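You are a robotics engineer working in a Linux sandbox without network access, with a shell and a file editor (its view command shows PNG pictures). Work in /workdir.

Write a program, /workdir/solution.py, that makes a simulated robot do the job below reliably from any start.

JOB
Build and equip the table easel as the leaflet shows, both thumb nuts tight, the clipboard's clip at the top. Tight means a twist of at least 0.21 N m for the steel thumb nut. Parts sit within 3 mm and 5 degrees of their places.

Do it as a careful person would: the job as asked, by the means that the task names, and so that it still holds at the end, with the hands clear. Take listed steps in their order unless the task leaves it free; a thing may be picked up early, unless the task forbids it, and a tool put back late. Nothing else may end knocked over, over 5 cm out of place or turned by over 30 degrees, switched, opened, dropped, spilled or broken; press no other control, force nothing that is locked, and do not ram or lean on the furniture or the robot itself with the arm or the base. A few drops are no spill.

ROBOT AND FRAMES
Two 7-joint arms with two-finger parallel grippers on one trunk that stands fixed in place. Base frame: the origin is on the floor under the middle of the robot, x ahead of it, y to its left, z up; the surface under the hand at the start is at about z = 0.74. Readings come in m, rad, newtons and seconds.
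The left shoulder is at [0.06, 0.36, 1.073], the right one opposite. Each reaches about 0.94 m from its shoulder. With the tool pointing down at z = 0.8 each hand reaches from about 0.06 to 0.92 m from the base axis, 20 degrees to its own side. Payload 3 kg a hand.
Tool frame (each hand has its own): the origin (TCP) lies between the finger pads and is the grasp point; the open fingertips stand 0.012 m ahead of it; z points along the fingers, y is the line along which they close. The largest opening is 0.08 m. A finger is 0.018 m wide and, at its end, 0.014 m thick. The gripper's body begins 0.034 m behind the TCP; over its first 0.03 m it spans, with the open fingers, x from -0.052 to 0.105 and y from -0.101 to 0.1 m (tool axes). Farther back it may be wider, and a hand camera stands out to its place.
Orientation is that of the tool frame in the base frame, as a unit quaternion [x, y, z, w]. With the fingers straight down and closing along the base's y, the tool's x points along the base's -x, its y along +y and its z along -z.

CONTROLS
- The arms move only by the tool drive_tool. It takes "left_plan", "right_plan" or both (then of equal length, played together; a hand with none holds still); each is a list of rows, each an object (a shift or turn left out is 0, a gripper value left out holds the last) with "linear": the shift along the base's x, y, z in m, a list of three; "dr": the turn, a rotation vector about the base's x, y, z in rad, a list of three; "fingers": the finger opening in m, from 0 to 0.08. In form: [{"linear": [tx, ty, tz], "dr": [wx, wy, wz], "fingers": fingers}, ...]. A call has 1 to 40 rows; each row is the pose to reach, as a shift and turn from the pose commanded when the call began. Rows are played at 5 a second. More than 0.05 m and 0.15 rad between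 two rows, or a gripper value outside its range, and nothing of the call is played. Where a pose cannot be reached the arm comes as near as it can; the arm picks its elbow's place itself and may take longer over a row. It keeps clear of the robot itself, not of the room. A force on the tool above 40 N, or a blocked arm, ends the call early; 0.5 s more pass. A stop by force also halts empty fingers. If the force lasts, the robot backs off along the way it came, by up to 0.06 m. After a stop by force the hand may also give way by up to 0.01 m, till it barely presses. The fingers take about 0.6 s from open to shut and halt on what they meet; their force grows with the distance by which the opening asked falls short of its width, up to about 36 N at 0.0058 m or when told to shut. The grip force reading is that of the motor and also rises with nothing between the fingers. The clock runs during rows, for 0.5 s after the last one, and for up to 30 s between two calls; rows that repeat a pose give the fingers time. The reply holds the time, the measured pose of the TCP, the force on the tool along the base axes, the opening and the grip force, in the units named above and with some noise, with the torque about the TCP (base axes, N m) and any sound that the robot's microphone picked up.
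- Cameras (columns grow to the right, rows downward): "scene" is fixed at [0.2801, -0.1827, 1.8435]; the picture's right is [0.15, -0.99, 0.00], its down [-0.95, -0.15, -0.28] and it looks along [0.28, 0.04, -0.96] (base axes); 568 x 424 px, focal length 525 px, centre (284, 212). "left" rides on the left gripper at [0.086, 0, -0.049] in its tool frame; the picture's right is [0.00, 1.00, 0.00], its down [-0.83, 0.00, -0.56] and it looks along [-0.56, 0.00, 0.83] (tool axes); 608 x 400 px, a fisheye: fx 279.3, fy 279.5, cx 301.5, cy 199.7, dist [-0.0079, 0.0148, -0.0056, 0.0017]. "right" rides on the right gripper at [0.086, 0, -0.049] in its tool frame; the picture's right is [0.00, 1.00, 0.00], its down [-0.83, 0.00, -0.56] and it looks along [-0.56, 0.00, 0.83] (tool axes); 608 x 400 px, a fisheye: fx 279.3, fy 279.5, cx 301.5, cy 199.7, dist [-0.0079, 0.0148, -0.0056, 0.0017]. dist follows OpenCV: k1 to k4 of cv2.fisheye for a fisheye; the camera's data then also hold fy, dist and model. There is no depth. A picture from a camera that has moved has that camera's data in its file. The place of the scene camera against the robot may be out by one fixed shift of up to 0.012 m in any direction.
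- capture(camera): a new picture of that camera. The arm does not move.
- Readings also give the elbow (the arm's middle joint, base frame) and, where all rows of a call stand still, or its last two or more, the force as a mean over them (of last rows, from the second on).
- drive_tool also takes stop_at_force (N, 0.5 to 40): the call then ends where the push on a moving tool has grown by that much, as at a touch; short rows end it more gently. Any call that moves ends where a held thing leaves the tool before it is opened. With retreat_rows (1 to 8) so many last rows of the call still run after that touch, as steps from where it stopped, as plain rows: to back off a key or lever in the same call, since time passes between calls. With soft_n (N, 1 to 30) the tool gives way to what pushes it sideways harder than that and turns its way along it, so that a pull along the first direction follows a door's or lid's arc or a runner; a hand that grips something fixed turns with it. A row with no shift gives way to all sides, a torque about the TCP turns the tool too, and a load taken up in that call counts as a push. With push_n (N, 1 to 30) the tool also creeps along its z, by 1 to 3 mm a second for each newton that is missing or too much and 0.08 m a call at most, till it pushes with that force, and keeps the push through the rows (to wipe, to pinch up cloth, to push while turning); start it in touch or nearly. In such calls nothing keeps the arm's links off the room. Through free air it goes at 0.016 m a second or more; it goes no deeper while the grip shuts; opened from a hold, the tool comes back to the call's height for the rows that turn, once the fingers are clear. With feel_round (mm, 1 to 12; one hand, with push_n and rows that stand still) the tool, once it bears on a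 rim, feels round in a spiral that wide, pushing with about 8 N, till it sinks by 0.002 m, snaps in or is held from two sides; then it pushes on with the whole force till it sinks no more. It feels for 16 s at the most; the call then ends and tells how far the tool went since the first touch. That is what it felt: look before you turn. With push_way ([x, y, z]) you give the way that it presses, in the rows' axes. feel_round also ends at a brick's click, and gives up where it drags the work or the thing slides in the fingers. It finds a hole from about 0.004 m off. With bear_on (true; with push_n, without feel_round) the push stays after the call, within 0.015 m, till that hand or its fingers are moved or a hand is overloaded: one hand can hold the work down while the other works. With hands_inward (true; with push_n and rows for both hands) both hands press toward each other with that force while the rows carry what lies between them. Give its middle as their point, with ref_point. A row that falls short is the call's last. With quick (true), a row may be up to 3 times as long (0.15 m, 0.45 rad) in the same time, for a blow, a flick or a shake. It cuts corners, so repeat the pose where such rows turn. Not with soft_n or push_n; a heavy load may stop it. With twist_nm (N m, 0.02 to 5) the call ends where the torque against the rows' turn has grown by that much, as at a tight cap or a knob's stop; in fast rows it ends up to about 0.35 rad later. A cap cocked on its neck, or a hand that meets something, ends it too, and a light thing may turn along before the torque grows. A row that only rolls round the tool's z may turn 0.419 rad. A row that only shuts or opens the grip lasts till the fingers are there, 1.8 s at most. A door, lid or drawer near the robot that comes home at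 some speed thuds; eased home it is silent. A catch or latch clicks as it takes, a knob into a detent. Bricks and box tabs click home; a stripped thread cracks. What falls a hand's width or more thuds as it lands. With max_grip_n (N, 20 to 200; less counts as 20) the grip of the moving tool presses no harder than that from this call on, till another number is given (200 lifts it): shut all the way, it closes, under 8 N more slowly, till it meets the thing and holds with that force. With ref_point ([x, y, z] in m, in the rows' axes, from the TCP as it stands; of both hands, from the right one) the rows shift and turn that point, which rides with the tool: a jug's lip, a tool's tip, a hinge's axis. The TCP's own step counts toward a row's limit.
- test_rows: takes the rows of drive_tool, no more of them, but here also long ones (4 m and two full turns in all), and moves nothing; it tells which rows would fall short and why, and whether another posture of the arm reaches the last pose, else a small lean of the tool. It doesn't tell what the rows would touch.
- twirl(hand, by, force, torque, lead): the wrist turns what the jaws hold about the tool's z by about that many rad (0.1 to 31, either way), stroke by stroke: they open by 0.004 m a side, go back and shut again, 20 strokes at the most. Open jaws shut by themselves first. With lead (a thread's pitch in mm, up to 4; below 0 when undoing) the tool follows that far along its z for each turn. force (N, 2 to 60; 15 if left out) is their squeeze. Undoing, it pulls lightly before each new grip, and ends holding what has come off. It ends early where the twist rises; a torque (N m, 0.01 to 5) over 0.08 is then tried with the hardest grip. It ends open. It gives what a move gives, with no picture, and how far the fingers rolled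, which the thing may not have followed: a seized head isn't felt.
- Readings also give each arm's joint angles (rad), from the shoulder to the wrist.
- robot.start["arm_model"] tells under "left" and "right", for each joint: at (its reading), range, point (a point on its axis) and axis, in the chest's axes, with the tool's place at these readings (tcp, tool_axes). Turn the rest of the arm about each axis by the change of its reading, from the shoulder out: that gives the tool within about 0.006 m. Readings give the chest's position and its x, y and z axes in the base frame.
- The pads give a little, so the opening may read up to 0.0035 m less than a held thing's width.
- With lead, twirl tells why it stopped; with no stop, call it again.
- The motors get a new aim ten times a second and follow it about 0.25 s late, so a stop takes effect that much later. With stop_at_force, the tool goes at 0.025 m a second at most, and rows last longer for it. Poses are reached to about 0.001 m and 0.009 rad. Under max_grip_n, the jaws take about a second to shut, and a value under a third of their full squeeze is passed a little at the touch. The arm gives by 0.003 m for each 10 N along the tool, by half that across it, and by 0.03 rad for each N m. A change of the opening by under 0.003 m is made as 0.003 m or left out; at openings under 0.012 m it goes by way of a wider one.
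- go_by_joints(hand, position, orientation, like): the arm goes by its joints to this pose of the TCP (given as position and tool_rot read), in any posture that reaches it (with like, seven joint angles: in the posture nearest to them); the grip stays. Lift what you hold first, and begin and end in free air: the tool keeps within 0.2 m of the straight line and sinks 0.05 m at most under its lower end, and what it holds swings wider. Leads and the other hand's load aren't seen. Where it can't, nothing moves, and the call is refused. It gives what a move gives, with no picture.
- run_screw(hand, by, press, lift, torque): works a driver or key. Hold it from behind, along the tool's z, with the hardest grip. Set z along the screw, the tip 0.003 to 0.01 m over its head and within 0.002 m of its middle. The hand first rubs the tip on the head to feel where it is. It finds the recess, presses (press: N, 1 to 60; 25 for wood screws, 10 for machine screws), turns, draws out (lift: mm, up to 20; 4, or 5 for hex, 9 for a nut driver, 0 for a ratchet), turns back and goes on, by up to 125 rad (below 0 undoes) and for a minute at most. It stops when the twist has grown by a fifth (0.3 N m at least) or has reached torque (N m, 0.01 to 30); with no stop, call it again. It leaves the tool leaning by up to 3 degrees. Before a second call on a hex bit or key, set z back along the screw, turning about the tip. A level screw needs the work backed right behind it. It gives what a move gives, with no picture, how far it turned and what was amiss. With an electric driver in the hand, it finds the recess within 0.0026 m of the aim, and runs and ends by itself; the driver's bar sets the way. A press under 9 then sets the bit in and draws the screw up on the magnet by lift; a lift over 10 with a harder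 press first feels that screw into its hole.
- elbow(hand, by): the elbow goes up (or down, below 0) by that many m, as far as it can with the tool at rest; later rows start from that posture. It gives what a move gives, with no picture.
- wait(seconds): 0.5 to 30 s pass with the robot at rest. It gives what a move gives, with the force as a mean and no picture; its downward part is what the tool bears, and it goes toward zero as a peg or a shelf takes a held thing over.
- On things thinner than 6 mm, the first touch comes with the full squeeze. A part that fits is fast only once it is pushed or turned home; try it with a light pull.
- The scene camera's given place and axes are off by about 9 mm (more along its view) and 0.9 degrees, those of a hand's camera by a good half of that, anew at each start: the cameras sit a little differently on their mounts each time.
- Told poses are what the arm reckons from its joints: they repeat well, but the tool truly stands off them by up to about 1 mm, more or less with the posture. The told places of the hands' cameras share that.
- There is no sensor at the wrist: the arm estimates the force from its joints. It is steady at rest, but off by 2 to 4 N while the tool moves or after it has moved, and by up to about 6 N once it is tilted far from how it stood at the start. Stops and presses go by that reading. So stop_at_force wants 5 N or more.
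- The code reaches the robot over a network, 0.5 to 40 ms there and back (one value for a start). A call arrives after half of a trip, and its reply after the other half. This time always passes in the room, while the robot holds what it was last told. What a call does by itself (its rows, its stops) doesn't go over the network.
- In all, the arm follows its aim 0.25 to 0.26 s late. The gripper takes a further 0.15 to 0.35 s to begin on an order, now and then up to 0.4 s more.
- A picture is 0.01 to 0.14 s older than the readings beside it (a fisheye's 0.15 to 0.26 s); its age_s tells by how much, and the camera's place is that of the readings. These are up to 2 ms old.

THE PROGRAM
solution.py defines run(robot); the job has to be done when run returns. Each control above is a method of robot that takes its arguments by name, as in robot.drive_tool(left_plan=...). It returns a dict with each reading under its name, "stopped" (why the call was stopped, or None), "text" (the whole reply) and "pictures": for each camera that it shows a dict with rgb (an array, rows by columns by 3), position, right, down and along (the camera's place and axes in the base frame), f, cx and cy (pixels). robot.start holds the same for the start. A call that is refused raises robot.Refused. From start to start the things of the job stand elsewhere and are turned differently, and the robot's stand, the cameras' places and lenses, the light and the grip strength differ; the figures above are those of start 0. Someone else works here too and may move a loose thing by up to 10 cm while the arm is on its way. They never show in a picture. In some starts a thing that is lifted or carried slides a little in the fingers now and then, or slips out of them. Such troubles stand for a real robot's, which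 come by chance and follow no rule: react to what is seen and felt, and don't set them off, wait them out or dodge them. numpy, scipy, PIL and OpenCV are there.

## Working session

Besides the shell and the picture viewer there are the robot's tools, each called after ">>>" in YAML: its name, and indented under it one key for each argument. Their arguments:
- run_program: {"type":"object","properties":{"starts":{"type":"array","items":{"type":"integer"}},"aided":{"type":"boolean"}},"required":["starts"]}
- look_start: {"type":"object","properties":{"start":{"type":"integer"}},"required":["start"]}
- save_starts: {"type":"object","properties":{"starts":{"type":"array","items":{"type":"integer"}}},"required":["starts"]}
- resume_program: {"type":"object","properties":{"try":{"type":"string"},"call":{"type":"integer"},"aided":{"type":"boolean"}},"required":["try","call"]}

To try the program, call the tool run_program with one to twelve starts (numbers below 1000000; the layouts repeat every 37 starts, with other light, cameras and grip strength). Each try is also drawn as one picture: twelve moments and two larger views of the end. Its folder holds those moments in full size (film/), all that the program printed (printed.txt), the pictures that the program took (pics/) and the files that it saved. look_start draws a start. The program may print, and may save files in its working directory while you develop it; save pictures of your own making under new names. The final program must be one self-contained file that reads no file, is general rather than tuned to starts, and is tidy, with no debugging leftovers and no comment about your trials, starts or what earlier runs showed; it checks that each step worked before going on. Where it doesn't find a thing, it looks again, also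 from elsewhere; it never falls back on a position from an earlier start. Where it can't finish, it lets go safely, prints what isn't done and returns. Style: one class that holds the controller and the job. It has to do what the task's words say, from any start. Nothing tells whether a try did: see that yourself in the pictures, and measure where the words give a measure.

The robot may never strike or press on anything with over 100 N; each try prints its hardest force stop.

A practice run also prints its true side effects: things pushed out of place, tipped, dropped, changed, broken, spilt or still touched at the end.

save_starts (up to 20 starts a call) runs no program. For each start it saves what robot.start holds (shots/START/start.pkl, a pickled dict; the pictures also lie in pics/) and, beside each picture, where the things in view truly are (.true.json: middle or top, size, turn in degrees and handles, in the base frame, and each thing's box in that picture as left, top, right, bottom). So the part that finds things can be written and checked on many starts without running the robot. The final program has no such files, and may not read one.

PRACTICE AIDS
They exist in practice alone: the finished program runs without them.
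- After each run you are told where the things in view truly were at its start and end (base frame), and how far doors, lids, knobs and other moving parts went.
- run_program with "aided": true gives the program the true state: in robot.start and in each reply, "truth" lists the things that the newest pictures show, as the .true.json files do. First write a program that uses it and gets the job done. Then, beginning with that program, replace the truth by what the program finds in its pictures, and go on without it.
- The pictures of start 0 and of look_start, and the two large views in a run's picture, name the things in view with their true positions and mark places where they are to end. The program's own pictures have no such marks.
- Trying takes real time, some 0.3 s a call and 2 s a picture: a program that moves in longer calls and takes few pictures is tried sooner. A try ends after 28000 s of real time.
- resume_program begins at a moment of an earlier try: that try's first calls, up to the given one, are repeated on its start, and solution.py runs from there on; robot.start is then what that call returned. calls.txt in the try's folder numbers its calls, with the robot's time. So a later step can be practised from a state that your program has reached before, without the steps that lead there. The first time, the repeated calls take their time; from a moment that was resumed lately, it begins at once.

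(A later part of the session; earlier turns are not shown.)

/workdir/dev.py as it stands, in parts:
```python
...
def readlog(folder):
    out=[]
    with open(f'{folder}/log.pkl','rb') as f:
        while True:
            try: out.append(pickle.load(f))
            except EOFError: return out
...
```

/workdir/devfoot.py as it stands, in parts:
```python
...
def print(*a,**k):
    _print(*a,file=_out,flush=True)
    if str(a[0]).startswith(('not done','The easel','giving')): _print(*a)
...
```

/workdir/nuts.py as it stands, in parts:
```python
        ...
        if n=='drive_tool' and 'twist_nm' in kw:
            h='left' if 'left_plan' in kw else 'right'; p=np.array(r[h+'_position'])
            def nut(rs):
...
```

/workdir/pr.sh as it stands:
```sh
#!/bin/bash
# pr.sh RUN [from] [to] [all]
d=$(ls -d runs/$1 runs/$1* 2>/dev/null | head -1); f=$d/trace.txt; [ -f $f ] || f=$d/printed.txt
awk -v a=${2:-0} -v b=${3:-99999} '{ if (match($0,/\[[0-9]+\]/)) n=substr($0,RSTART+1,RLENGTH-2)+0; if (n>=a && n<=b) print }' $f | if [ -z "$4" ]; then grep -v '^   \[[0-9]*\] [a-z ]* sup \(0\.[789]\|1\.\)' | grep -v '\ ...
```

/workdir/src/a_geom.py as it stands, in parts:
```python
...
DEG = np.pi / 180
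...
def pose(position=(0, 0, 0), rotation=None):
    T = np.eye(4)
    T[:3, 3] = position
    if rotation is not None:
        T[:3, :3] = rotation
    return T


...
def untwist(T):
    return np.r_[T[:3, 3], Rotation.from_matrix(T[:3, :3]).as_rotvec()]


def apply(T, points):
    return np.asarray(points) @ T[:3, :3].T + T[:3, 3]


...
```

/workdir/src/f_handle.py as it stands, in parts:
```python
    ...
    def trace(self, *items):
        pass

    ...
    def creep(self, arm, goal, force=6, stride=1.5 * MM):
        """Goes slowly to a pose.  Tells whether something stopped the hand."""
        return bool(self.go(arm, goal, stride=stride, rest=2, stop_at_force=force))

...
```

View /workdir/v/m1.png

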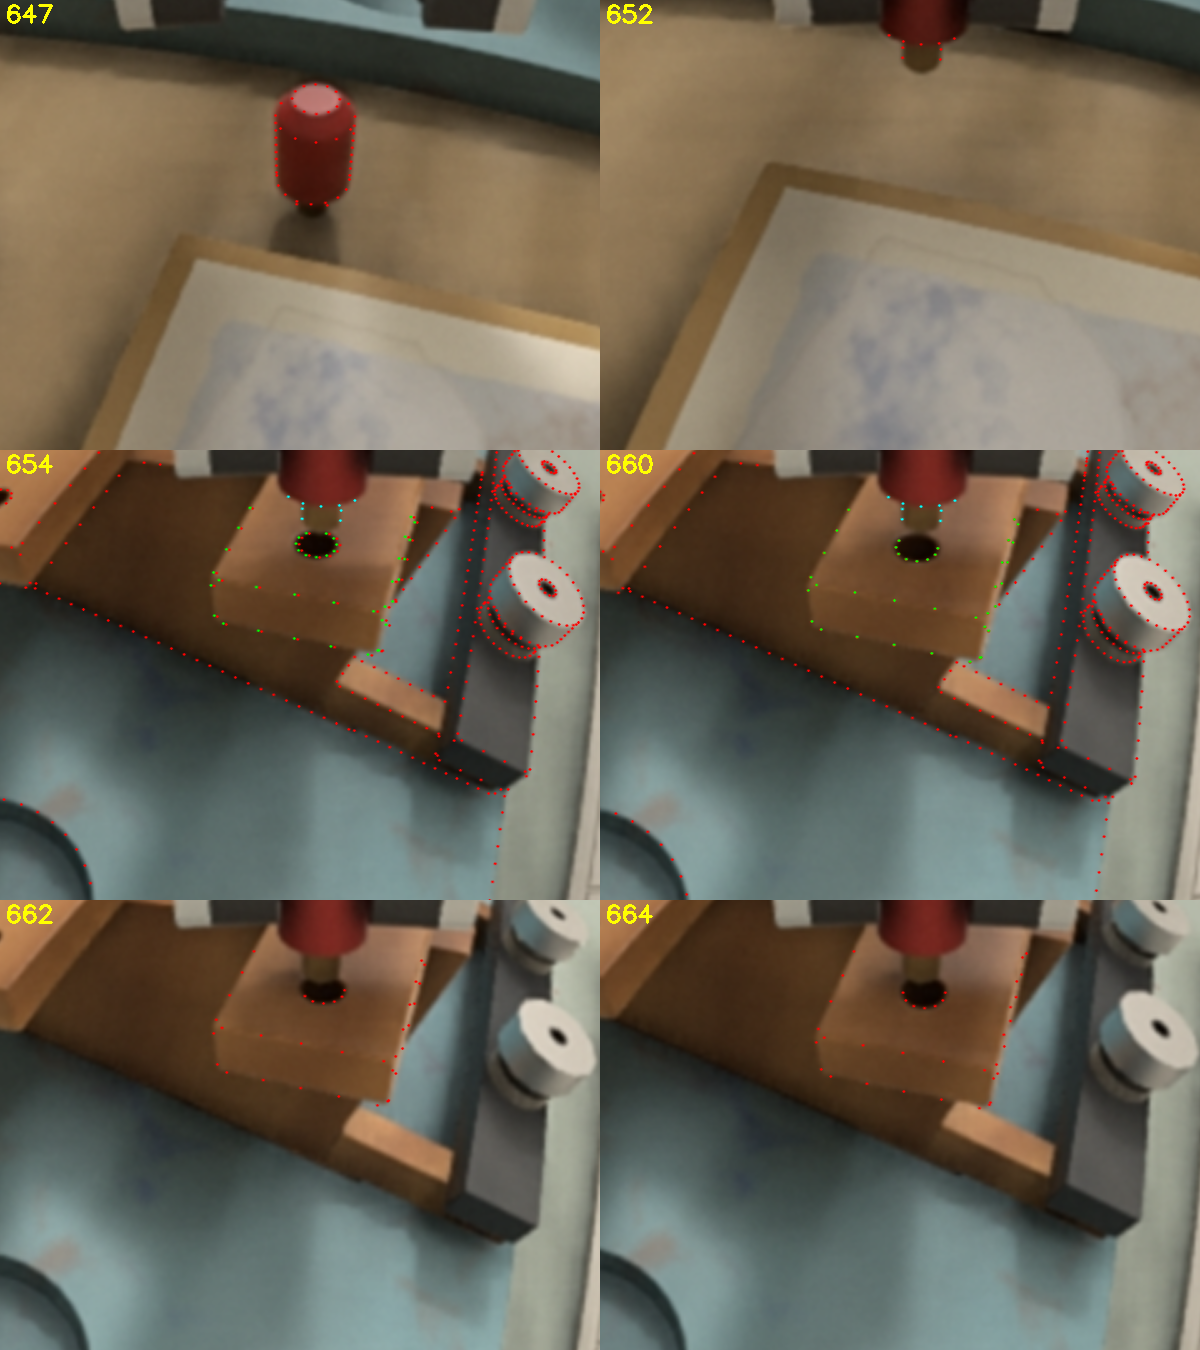

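```bash
cd /workdir; ./pr.sh 029_start62 700 783 all | grep -v "step\|tip \|easel sup 0.[789]"; cat > t.py <<'EOF'
from dev import *
import sys
L=readlog(glob.glob('runs/029_start62')[0]); n=563
for name,kw,r in L[1:]:
    n+=1
    if name!='capture': last=r
    elif 646<n<680:
        T=pose(last['right_position'],Rotation.from_quat(last['right_tool_rot']).as_matrix())
        for t in r['truth']:
            if 'peg' in t['name'] and norm(t['centre']-T[:3,3])<0.03: print(n,(apply(inv(T),np.array(t['centre']))*1000).round(1),t['tilt'],'g',(T[:3,:3].T@(0,0,-1)).round(2))
EOF
python t.py
```

```text
 [701] found slat [ 25.69 -0.49 71.94 28.41 -2.29 -168.97] 0.81 287 TRUE d=[ 0.1 -0.8 -0.9] tilt 20 vs 19
 [703] closer peg sup 0.89 n 42 d [ 0. 0. 0. 0. -0. 0.] 
 [703] closer peg sup 0.89 n 79 d [ 0. 0. 0. 0. -0. -0.] 
 [705] found peg [ 9.16 105.43 68.19 31.16 0.04 -177.24] 0.89 79 TRUE d=[0.5 0.1 0.8] tilt 20 vs 20
== [705] t=1461 cpu=69 found
 [707] slat sup 0.98 n 96 d [-0.3 -0.28 0.41 -0.03 0.13 -0.05] 
 [712] load sup 0.96 n 80 d [ 0.05 -0.04 -0.03 0.02 0.04 -0. ] 
 [714] cheek sup 1.00 n 8 d [ 0.02 -0.01 -0.01 -0.05 -0.01 0. ] 
 [714] cheek sup 0.90 n 18 d [ 0.04 0.29 -0.03 -0.3 -0.01 0.01] 
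 [714] load sup 0.90 n 85 d [ 0.04 -0.05 -0. 0.02 0.04 0.02] 
 [714] error [ 0.59 -0.03 2. 0.21 0.23 -0.11]
 [716] cheek sup 1.00 n 9 d [ 0.24 0.13 -0.02 -0.05 -0.02 -0.05] 
 [716] cheek sup 0.95 n 18 d [ 0.07 0.02 -0.05 -0.04 0.01 -0.04] 
 [716] load sup 0.91 n 86 d [ 0.06 -0.03 -0.01 0.02 0.03 0.01] 
 [716] error [-0.03 0.03 0.31 0.22 0.24 -0.03]
 [717] after [-0.33 -0.03 -0.16 -0.09 -0.26 -0.14] [0.1 0.5 1.6]
 [718] cheek sup 1.00 n 8 d [ 0.04 0.03 -0.02 -0.04 -0.01 -0.01] 
 [718] cheek sup 0.78 n 18 d [-0.2 -0.05 -0.14 -0.09 0.02 0.06] 
 [718] load sup 0.91 n 88 d [ 0.05 -0.06 -0.02 0.02 0.16 0.03] 
 [718] seated [-0.29 0.03 -0.3 0.01 -0.19 -0.05]
 [721] slat sup 0.91 n 103 d [ 0.04 0.06 -0.58 0.06 -0.08 0.33] 
 [721] sits [ 0.04 0.06 -0.58 0.06 -0.08 0.33]
 [723] peg sup 0.90 n 44 d [ 0.06 0.06 0.4 -0.03 -0.07 0. ] 
 [728] load sup 0.90 n 25 d [-0.36 -0.01 -0.07 -0.01 0.01 0. ] 
 [730] easel sup 0.64 n 214 d [-0.13 0.28 0.32 0.08 -0.07 0.23] 
 [730] slat sup 0.28 n 24 d [-0.16 -1.27 0.26 -0.15 -0.02 0.2 ] 
trouble: the top slat isn't seen in its place
 [730] recover
 [732] load sup 0.93 n 26 d [-0.3 -0. -0.05 0.04 -0.03 -0.01] 
 [732] shelve peg right [-163.33 111.67 -16. 0. 0. -0. ] [ 0.01 -0.47 26.18 9.46 -9.38 89.59]
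 [734] load sup 0.82 n 23 d [-0.33 -0.03 -0.05 0.05 -0.01 -0.01] 
 [739] peg sup 0.88 n 43 d [-0.26 -0.37 0.54 -0.15 0.07 -0. ] 
 [739] recover
 [742] slat sup 0.88 n 151 d [ 0.03 -0.21 -0.13 0.23 -0.14 -0.05] 
 [742] sits [ 0.03 -0.21 -0.13 0.23 -0.14 -0.05]
 [744] peg sup 0.88 n 42 d [-0.24 -0.96 0.3 0.4 -0.27 -0. ] 
 [749] load sup 0.83 n 20 d [-0.01 0.05 -0. 0.08 0.12 0.02] 
 [751] slat sup 0.89 n 151 d [ 0.53 -0.18 -0.26 0.05 0. 0.14] 
 [751] load sup 0.79 n 19 d [-0.02 0.05 -0.02 0.06 0.12 0.02] 
 [751] error [ 0.21 0.14 2.02 0.24 -0.14 0. ]
 [770] peg sup 0.89 n 35 d [-0.6 0.13 0.39 -0.41 -0.3 -0. ] 
 [770] sits [-0.6 0.13 0.39 -0.41 -0.3 -0. ]
 [770] slat sup 0.95 n 160 d [ 0.34 0.07 -0.41 0.24 -0.36 0.04] 
 [770] sits [ 0.87 -0.1 -0.67 0.29 -0.36 0.18]
 [773] peg sup 0.32 n 16 d [-1.68 -0.21 0.46 -0.08 0.12 -0. ] 
trouble: the peg isn't where it was
 [773] recover
 [780] closer peg sup 0.87 n 39 d [-0. 0. 0. -0. 0. 0.] 
 [780] closer peg sup 0.82 n 65 d [ 0. -0. 0. -0. 0. -0.] 
 [782] found peg [ 8.28 225.9 -8.56 42.08 82.52 -42.2 ] 0.82 65 TRUE d=[ 0.7 0.3 -0.1] tilt 90 vs 90
== [782] t=1599 cpu=95 found
trouble: the right peg is out of reach wherever the plate stands
 [782] recover
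trouble: the right peg is out of reach wherever the plate stands
 [783] recover
trouble: the right peg is out of reach wherever the plate stands
652 [ 0.1  0.6 10.2] 0 g [-0.01  0.    1.  ]
654 [-0.4  0.2 11.2] 20 g [-0.09  0.33  0.94]
656 [ 0.2  0.5 11.8] 20 g [-0.09  0.33  0.94]
658 [ 0.2  0.6 11.8] 20 g [-0.09  0.33  0.94]
660 [ 0.2  0.5 11.4] 20 g [-0.09  0.33  0.94]
662 [-0.   0.5 11.8] 20 g [-0.09  0.33  0.94]
664 [-0.   0.6 11.3] 20 g [-0.09  0.33  0.94]
666 [ 0.6  0.3 11.5] 20 g [-0.09  0.33  0.94]
668 [ 0.5  0.3 11.6] 20 g [-0.09  0.33  0.94]
670 [-0.2  0.4 11.4] 20 g [-0.1   0.33  0.94]
672 [-0.  -0.3 11.8] 20 g [-0.1   0.33  0.94]
674 [-0.1 -0.1 11.6] 20 g [-0.09  0.33  0.94]
676 [-0.2 -0.1 11.8] 20 g [-0.09  0.33  0.94]
678 [-0.5  0.7 12. ] 20 g [-0.09  0.33  0.94]
```

```bash
cd /workdir; cat > t.py <<'EOF'
import glob,re,collections,numpy as np
np.set_printoptions(precision=2,suppress=True,linewidth=200)
F=collections.defaultdict(list); Ls=collections.defaultdict(list)
for f in sorted(glob.glob('runs/02[4-9]*/trace.txt')):
    last=None; first=False
    for l in open(f):
        m=re.match(r'\s*\[(\d+)\] ([a-z ]+?)\s+sup ([\d.]+) n (\d+) d \[([^\]]*)\]',l)
        if not m: continue
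        n,tag,s,c,d=int(m[1]),m[2],float(m[3]),int(m[4]),np.array(m[5].split(),float)
        if tag=='load':
            if last and n-last[0]==5 and prevtag!='load': kind=last[1]; F[kind].append(np.r_[d,s])
            elif 'kind' in dir() and abs(d[:3]).max()>0.6: Ls[kind].append((f[5:16],n,d[[0,2,4]].tolist(),s))
        elif tag!='easel': last=(n,tag)
        prevtag=tag
for k,v in F.items():
    v=np.array(v); print(k,len(v),'med',np.median(v,0)[[0,2,4,6]],'x',np.sort(v[:,0])[[0,1,2,-3,-2,-1]] if len(v)>3 else v[:,0],'z',np.sort(v[:,2])[[0,-3,-2,-1]] if len(v)>3 else '')
for k,v in Ls.items(): print(k,v[:14])
EOF
python t.py
```

```text
cheek 28 med [-0.33 -0.04  0.12  0.92] x [-1.66 -1.29 -1.08  0.21  0.29  1.1 ] z [-1.95  0.05  0.06  0.06]
washer 40 med [-0.38 -0.04 -0.08  0.98] x [-1.06 -0.99 -0.93  0.16  0.46  1.06] z [-0.07  0.01  0.02  0.07]
nut 40 med [-0.06 -0.04 -0.01  0.91] x [-0.78 -0.65 -0.4   0.7   1.1   2.01] z [-1.13  0.02  0.04  0.04]
peg 42 med [-0.17 -0.03  0.03  0.87] x [-4.21 -3.59 -1.79  2.98  3.37  3.6 ] z [-2.49  1.    1.7   2.54]
bar 15 med [-0.04 -0.14  0.    0.99] x [-0.66 -0.46 -0.4   0.24  0.29  0.34] z [-0.28 -0.07 -0.02  0.01]
slat 31 med [-0.08 -0.07 -0.03  0.99] x [-0.75 -0.42 -0.4   0.37  0.39  0.45] z [-0.21  0.01  0.02  0.07]
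ledge 12 med [-0.27 -0.01  0.02  0.93] x [-0.61 -0.52 -0.36 -0.07  0.06  1.16] z [-0.13  0.01  0.01  0.06]
clipboard 8 med [ 0.17 -0.04 -0.05  0.8 ] x [-0.13 -0.11  0.06  0.21  0.22  0.54] z [-0.14 -0.04 -0.01  0.03]
tape 13 med [-0.23 -0.1  -0.04  0.97] x [-0.66 -0.65 -0.59  0.    0.03  0.11] z [-0.69 -0.05 -0.01  0.03]
yellow cup 10 med [-0.25 -0.17  0.04  0.8 ] x [-0.5  -0.39 -0.32  0.13  0.15  0.2 ] z [-0.71 -0.11 -0.07  0.  ]
blue cup 10 med [-0.11 -0.11 -0.03  0.86] x [-0.33 -0.29 -0.29  0.12  0.15  0.19] z [-0.73 -0.09 -0.06 -0.04]
cheek [('027_start38', 79, [-0.17, -2.64, -0.2], 0.87), ('027_start51', 76, [0.65, -0.03, 0.1], 0.93), ('027_start53', 132, [0.64, -0.09, 0.34], 0.82), ('027_start57', 70, [1.84, -1.05, 0.2], 0.99), ('028_start50', 63, [-0.83, 1.14, 1.12], 0.86), ('028_start50', 65, [0.14, -0.89, 0.92], 0.89), ('028_start52', 371, [-0.68, -0.15, 0.21], 0.78), ('028_start52', 377, [1.05, -1.38, -0.56], 0.72), ('028_start52', 385, [1.34, 0.14, 0.31], 0.73), ('028_start52', 397, [1.78, -0.6, -0.22], 0.86), ('028_start90', 161, [-0.27, -0.99, 0.15], 0.99), ('028_start94', 96, [-0.62, -0.21, -0.1], 0.69), ('028_start94', 100, [0.68, -2.29, 3.5], 0.92), ('028_start94', 116, [1.14, -0.0, -0.27], 0.96)]
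peg [('027_start38', 142, [1.23, 0.08, 0.01], 0.9), ('027_start53', 577, [-2.0, 1.22, 4.63], 0.88), ('027_start53', 579, [0.75, -0.41, -1.05], 0.84), ('027_start53', 607, [-1.69, -0.09, -0.01], 0.91), ('027_start53', 629, [-0.3, 1.33, 12.11], 0.78), ('027_start53', 647, [0.57, 1.15, 1.62], 0.6), ('028_start50', 459, [3.14, -1.72, -2.85], 0.76), ('028_start52', 849, [2.84, -1.74, -2.81], 0.8), ('028_start52', 853, [-6.75, 4.96, 8.33], 0.74), ('028_start52', 855, [6.68, -3.64, -7.14], 0.85), ('028_start52', 877, [0.87, -0.63, -0.72], 0.83), ('028_start52', 887, [-4.5, 3.25, 4.75], 0.87), ('028_start90', 648, [-3.57, 2.33, 4.7], 0.79), ('028_start94', 81, [-3.24, 2.02, 4.9], 0.91)]
bar [('027_start38', 194, [1.07, 2.37, -0.04], 0.96)]
ledge [('027_start40', 494, [-0.5, 4.11, -0.73], 0.78)]
nut [('027_start57', 279, [1.04, -0.67, -0.0], 0.86), ('028_start41', 153, [1.3, -0.74, 0.01], 0.92), ('028_start62', 127, [1.67, 0.13, -0.01], 0.93)]
tape [('028_start62', 99, [1.15, 0.24, -0.17], 0.95)]
```

```bash
cd /workdir; cat > t.py <<'EOF'
from dev import *
import sys
L=readlog(glob.glob('runs/029_start62')[0]); n=563; last=L[0][2]
def P(r): return pose(r['right_position'],Rotation.from_quat(r['right_tool_rot']).as_matrix())
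C=None
for name,kw,r in L[1:]:
    n+=1
    if name=='drive_tool' and 'right_plan' in kw and 612<n<680:
        if C is None: C=P(last)
        row=kw['right_plan'][-1]; 
        C=pose(C[:3,3]+row['linear'],Rotation.from_rotvec(row['dr']).as_matrix()@C[:3,:3])
        print(n,len(kw['right_plan']),'mv',(np.array(row['linear'])*1000).round(1),'err',((P(r)-C)[:3,3]*1000).round(2),(untwist(P(r)@inv(C))[3:]/DEG).round(2),'dq',((np.array(r['right_joint angles'])-last['right_joint angles'])*1000).round(0),bool(r['stopped']))
    if name!='capture': last=r
print(r['text'][:1500])
EOF
python t.py | cut -c1-200 | head -60
```

```text
615 24 mv [  19.2  151.6 -171.4] err [ 0.13  0.04 -0.22] [ 0.07 -0.01 -0.35] dq [  -52.   354.   290.   -33.    63.  -189. -1936.] False
617 2 mv [-1.2  1.1 -6.5] err [ 0.32 -0.14  0.14] [ 0.18 -0.01 -0.19] dq [  0.  13.   0.   0.  -5. -10.  -5.] False
618 8 mv [ -3.    5.1 -27.8] err [ 0.04 -0.27  0.11] [ 0.18  0.06 -0.02] dq [ 10.  56.  -4.  -2.  -9. -54.   5.] False
619 3 mv [0. 0. 0.] err [ 0.04 -0.17  0.21] [-0.23  0.02  0.05] dq [ 7. -2. -5.  2. -7. -2.  9.] False
620 6 mv [-0.   0.1 18. ] err [ 0.49 -0.24 -0.29] [-0.23  0.02  0.05] dq [ -5. -39.   7.   9.   4.  29.   3.] False
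622 40 mv [210.7 350.2  87.9] err [ 0.27 -0.25 -0.19] [-0.13  0.09  0.06] dq [ 805.  451. -408. -890.  106. -186. 1758.] False
623 2 mv [0. 0. 0.] err [ 0.27 -0.25 -0.19] [-0.13  0.09  0.06] dq [ 0.  0.  0.  1. -1.  0.  0.] False
625 4 mv [ 2.7  0.2 -2. ] err [ 0.49 -0.21  0.44] [0.19 0.11 0.01] dq [ -9.  14.   8. -20.   5.   3.  -5.] False
627 6 mv [ 1.3  0.3 -3.9] err [0.33 0.33 0.18] [-0.09  0.19  0.08] dq [  2.  15.  -7. -20.  -5.   7.   7.] False
629 4 mv [ 0.6 -0.5 -0.9] err [-0.14 -0.53  0.14] [ 0.17  0.22 -0.31] dq [-2. -1.  2.  6.  5. -7.  5.] False
631 5 mv [ 0.9  0.9 -1.1] err [0.07 0.11 0.13] [-0.01  0.32 -0.17] dq [  0.  12.   0. -20.  -5.  11.  -4.] False
633 4 mv [ 0.2 -0.6 -1.1] err [-0.23  0.15 -0.06] [ 0.11  0.06 -0.09] dq [ -2.  -2.   3.  11.   1. -16.  -3.] False
635 4 mv [ 0.8 -0.  -1.1] err [ 0.18  0.28 -0.03] [ 0.24 -0.21 -0.  ] dq [ -1.   7.   0. -11.   0.   2.   0.] False
637 4 mv [ 0.1 -0.1 -1.4] err [-0.13  0.3   0.11] [0.29 0.01 0.05] dq [ -4.   5.   4. -10.   0.  14.  -2.] False
639 5 mv [ 0.8 -0.  -1.4] err [ 0.11  0.22 -0.24] [-0.09  0.27 -0.27] dq [  7.  11. -12. -14.  -5.   8.  17.] False
641 4 mv [ 0.1  0.1 -0.7] err [-0.03 -0.06  0.25] [ 0.03  0.01 -0.18] dq [ -7.  -7.  10.  14.   5. -22. -15.] False
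643 3 mv [0. 0. 0.] err [-0.03 -0.06  0.25] [ 0.03  0.01 -0.18] dq [0. 0. 0. 0. 0. 0. 0.] False
644 6 mv [-16.6  -5.4  30.4] err [ 0.22 -0.1  -0.02] [ 0.03  0.01 -0.18] dq [  19. -131.   -3.  166.   -5.  -32.   -7.] False
646 18 mv [ -19.4 -340.5  -89.5] err [-0.15  0.33  0.28] [ 0.12 -0.24 -0.22] dq [ -562.    31.   202.   -25.  -183.   492. -1355.] False
648 2 mv [-0.7  0.4 -6.8] err [-0.08 -0.01  0.21] [ 0.05  0.17 -0.27] dq [  6.  18.  -5. -14.  -7.   7.   6.] False
649 8 mv [  0.    0.1 -27.9] err [0.12 0.06 0.14] [ 0.04  0.1  -0.31] dq [ -2.  50.   2. -14.  -2. -45.   1.] False
650 3 mv [0. 0. 0.] err [0.12 0.06 0.04] [ 0.04  0.1  -0.31] dq [0. 0. 0. 0. 0. 0. 0.] False
651 6 mv [-0.   0.1 18. ] err [0.47 0.02 0.24] [ 0.04  0.1  -0.31] dq [  0. -36.   1.  16.  -2.  19.   2.] False
653 18 mv [ 30.9 131.   87.6] err [0.57 0.34 0.07] [-0.1   0.12 -0.  ] dq [ 204. -171.  -47.  190.  -33. -361.  201.] False
655 4 mv [-0.6  3.  -2.5] err [-0.08  0.07  0.18] [ 0.02  0.21 -0.13] dq [ 3.  1. -1.  4. -2. -5.  5.] False
657 4 mv [ 0.7  0.4 -0. ] err [ 0.34 -0.35  0.33] [ 0.12  0.24 -0.09] dq [ 0.  4.  1. -5.  0.  3.  0.] False
659 4 mv [-0.4  0.8 -0.3] err [ 0.82 -0.15  0.27] [ 0.21  0.26 -0.06] dq [ 2.  0. -1. -2.  0.  0.  2.] False
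661 6 mv [ 0.8  0.  -3.8] err [-0.11 -0.4   1.47] [ 0.24  0.18 -0.04] dq [ 0.  5.  0.  0. -1. -5.  0.] False
663 5 mv [ 1.3  0.2 -2.3] err [-0.25 -0.64  1.31] [ 0.26  0.1  -0.01] dq [-2.  9.  1. -9.  0.  2.  0.] False
665 8 mv [-1.6 -0.   4.4] err [-0.05 -0.14 -0.01] [ 0.33  0.19 -0.  ] dq [  2. -11.   0.   9.   0.   0.   0.] False
667 4 mv [ 1.3 -0.2  0.5] err [-0.3  -0.04  0.54] [0.42 0.14 0.03] dq [-2.  2.  0. -7.  0.  5.  0.] False
669 6 mv [ 1.6 -0.2 -3.7] err [ 0.36 -0.32  1.18] [-0.08 -0.03 -0.37] dq [  9.  14. -10. -16.  -7.   4.  14.] False
671 7 mv [-1.2 -0.   3.3] err [-0.24 -0.31 -0.02] [-0.08 -0.03 -0.37] dq [ 0. -9.  0. 11.  0.  0.  2.] False
673 4 mv [1.  0.6 0.7] err [-0.06 -0.09  0.19] [-0.01  0.   -0.13] dq [ -9.   2.  12.  -6.   5.   0. -16.] False
675 6 mv [ 1.4 -1.2 -3.5] err [0.53 0.06 0.88] [ 0.09 -0.02 -0.09] dq [ -3.  11.   0. -10.   2.   0.  -2.] False
677 7 mv [-1.2 -0.   3.3] err [ 0.42  0.06 -0.01] [ 0.09 -0.02 -0.09] dq [ 0. -9.  0.  7. -2.  1.  0.] False
679 3 mv [0. 0. 0.] err [ 0.42  0.06 -0.01] [ 0.09 -0.02 -0.09] dq [0. 0. 0. 0. 0. 0. 0.] False
time_s: 1645.7
left_position: [0.6197, 0.5298, 0.9796]
left_tool_rot: [0.001, 1.0, 0.0, 0.002]
left_wrist_force: [-2.1, 0.2, 0.9]
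left_mean force: [-2.09, 0.21, 0.82]
left_moment: [-0.19, -0.15, -0.02]
left_gripper_width: 0.0794
left_finger_force: 0.0
left_joint angles: [-0.606, 0.22, 0.323, 2.044, -0.089, 0.887, -0.236]
left_elbow: [0.1941, 0.421, 1.3641]
right_position: [0.62, -0.5304, 0.9799]
right_tool_rot: [0.001, 1.0, 0.0, -0.001]
right_wrist_force: [1.4, 0.1, 1.6]
right_mean force: [1.33, 0.07, 1.56]
right_moment: [-0.05, 0.2, 0.11]
right_gripper_width: 0.0798
right_finger_force: 0.1
right_joint angles: [-0.29, 0.213, -0.005, 2.039, 0.002, 0.892, -0.295]
right_elbow: [0.201, -0.4029, 1.3639]
right joints allow a turn about the tool's z of: [2.443, -3.491]
chest position: [0.0001, -0.0, 1.073]
chest axes: [[1.0, 0.0, 0.0], [0.0, 1.0, 0.0], [0.0, 0.0, 1.0]]
```

```bash
cd /workdir; cat > t.py <<'EOF'
from dev import *
import sys,collections
texts=collections.Counter(); out=[]; aft=[]
for run in ('028_start41','028_start90'):
  L=readlog(glob.glob('runs/'+run)[0]); n=0; last=L[0][2]
  def P(r,h): return pose(r[h+'_position'],Rotation.from_quat(r[h+'_tool_rot']).as_matrix())
  C={h:P(last,h) for h in('left','right')}; chain={h:[] for h in C}; chains=[]
  for name,kw,r in L[1:]:
    n+=1
    if name=='drive_tool':
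        h='left' if 'left_plan' in kw else 'right'; row=kw[h+'_plan'][-1]
        C[h]=pose(C[h][:3,3]+row['linear'],Rotation.from_rotvec(row['dr']).as_matrix()@C[h][:3,:3])
        if r['stopped'] or 'push_n' in kw:
            import re; texts[re.sub(r'[-\d.]+','#',str(r['stopped']))[:330]]+=1
            chains.append(chain[h]); chain[h]=[]; C[h]=P(r,h)
        else: chain[h].append(np.r_[(P(r,h)-C[h])[:3,3]*1000,untwist(P(r,h)@inv(C[h]))[3:]/DEG,np.array(row['linear'])*1000,len(kw[h+'_plan']),kw.get('stop_at_force',0),n])
    elif name!='capture':
        for h in C: chains.append(chain[h]); chain[h]=[]; C[h]=P(r,h)
    if name!='capture': last=r
  for c in chains+list(chain.values()):
    if len(c)>12:
        c=np.array(c); m=np.median(c[:,:6],0); e=c[:,:6]-m; mv=norm(c[:,6:9],axis=1)>0.3
        print(run,int(c[0,-1]),len(c),'med',m,'mad',1.48*np.median(abs(e),0)[:3],'drift',np.median(e[-8:,:3],0)-np.median(e[:8,:3],0)); out.append(np.c_[e,c[:,6:]][mv])
o=np.vstack(out); ok=abs(o[:,:3]).max(1)<1.2; o=o[ok]; print(ok.mean(),o[:,:6].std(0))
for i in range(3): print('ac',np.corrcoef(o[1:,i],o[:-1,i])[0,1].round(2),'dir',np.corrcoef(o[:,i],np.sign(o[:,6+i]))[0,1].round(2))
print(texts)
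EOF
python t.py | cut -c1-900
```

```text
028_start41 2 25 med [-0.   -0.04 -0.32 -0.02 -0.04  0.01] mad [0.3  0.22 0.17] drift [ 0.22  0.07 -0.2 ]
028_start41 80 36 med [ 0.09  0.15  0.76 -0.04  0.14 -0.01] mad [0.45 0.18 0.37] drift [ 0.48 -0.04 -0.28]
028_start41 1 17 med [-0.08 -0.1  -0.13  0.09  0.03  0.15] mad [0.33 0.3  0.2 ] drift [-0.15 -0.   -0.03]
028_start41 162 57 med [ 0.75  0.03  0.37 -0.06 -0.03 -0.05] mad [0.53 0.16 0.48] drift [0.84 0.16 0.12]
028_start41 141 59 med [-0.59  0.41 -0.06 -0.06 -0.09  0.14] mad [0.38 0.47 0.35] drift [-1.22  0.99 -0.3 ]
028_start41 445 59 med [-0.11  0.45  0.1   0.07 -0.05 -0.05] mad [0.2  0.27 0.21] drift [-0.24  0.24 -0.1 ]
028_start41 295 74 med [ 0.03 -0.02  0.   -0.13  0.18 -0.57] mad [0.26 0.32 0.39] drift [ 0.24 -0.06 -0.11]
028_start41 600 15 med [ 0.18  0.36  0.1  -0.06  0.    0.  ] mad [0.3  0.33 0.19] drift [-0.18  0.02 -0.26]
028_start90 2 45 med [ 0.27  0.06 -0.06  0.02 -0.01 -0.11] mad [0.29 0.2  0.3 ] drift [ 0.55  0.24 -0.06]
028_start90 177 73 med [ 0.31 -0.35  0.19  0.12 -0.1   0.36] mad [0.3  0.33 0.36] drift [ 0.47 -0.47 -0.  ]
028_start90 290 57 med [ 0.05  0.33  0.17  0.01 -0.03  0.03] mad [0.26 0.43 0.26] drift [-0.11  1.11  0.26]
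028_start90 388 77 med [ 0.5   0.19  0.23 -0.12 -0.06 -0.4 ] mad [0.39 0.32 0.23] drift [ 0.62  0.3  -0.03]
028_start90 516 15 med [ 0.44 -0.07  0.04  0.01  0.    0.06] mad [0.21 0.31 0.08] drift [ 0.48  0.48 -0.05]
028_start90 1 66 med [-0.51 -0.03  0.23 -0.06 -0.05 -0.02] mad [0.37 0.33 0.3 ] drift [-0.56 -0.19  0.3 ]
028_start90 536 88 med [ 0.19 -0.11  0.04 -0.04  0.07 -0.17] mad [0.37 0.27 0.3 ] drift [0.07 0.24 0.15]
028_start90 739 16 med [-0.31  0.24 -0.83 -0.05  0.3  -0.2 ] mad [0.25 0.43 0.33] drift [ 0.2  -0.57  0.67]
0.95929203539823 [0.32 0.3  0.34 0.17 0.18 0.14]
ac 0.2 dir -0.04
ac 0.22 dir -0.06
ac 0.05 dir -0.22
Counter({'stopped in row # (right hand): the torque grew by the amount asked; the commanded pose is now the measured one': 19, "stopped in row # (right hand): the force on the tool changed by as much as was asked; the commanded pose now lies on the row's line, as far along as the tool got": 11, 'stopped in row # (left hand): the torque grew by the amount asked; the commanded pose is now the measured one': 8, 'stopped in row # (right hand): it sank and bears again, or is held from two sides; the commanded pose is now the measured one': 2, "stopped in row # (left hand): the force on the tool changed by as much as was asked; the commanded pose now lies on the row's line, as far along as the tool got": 1, 'None': 1})
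```

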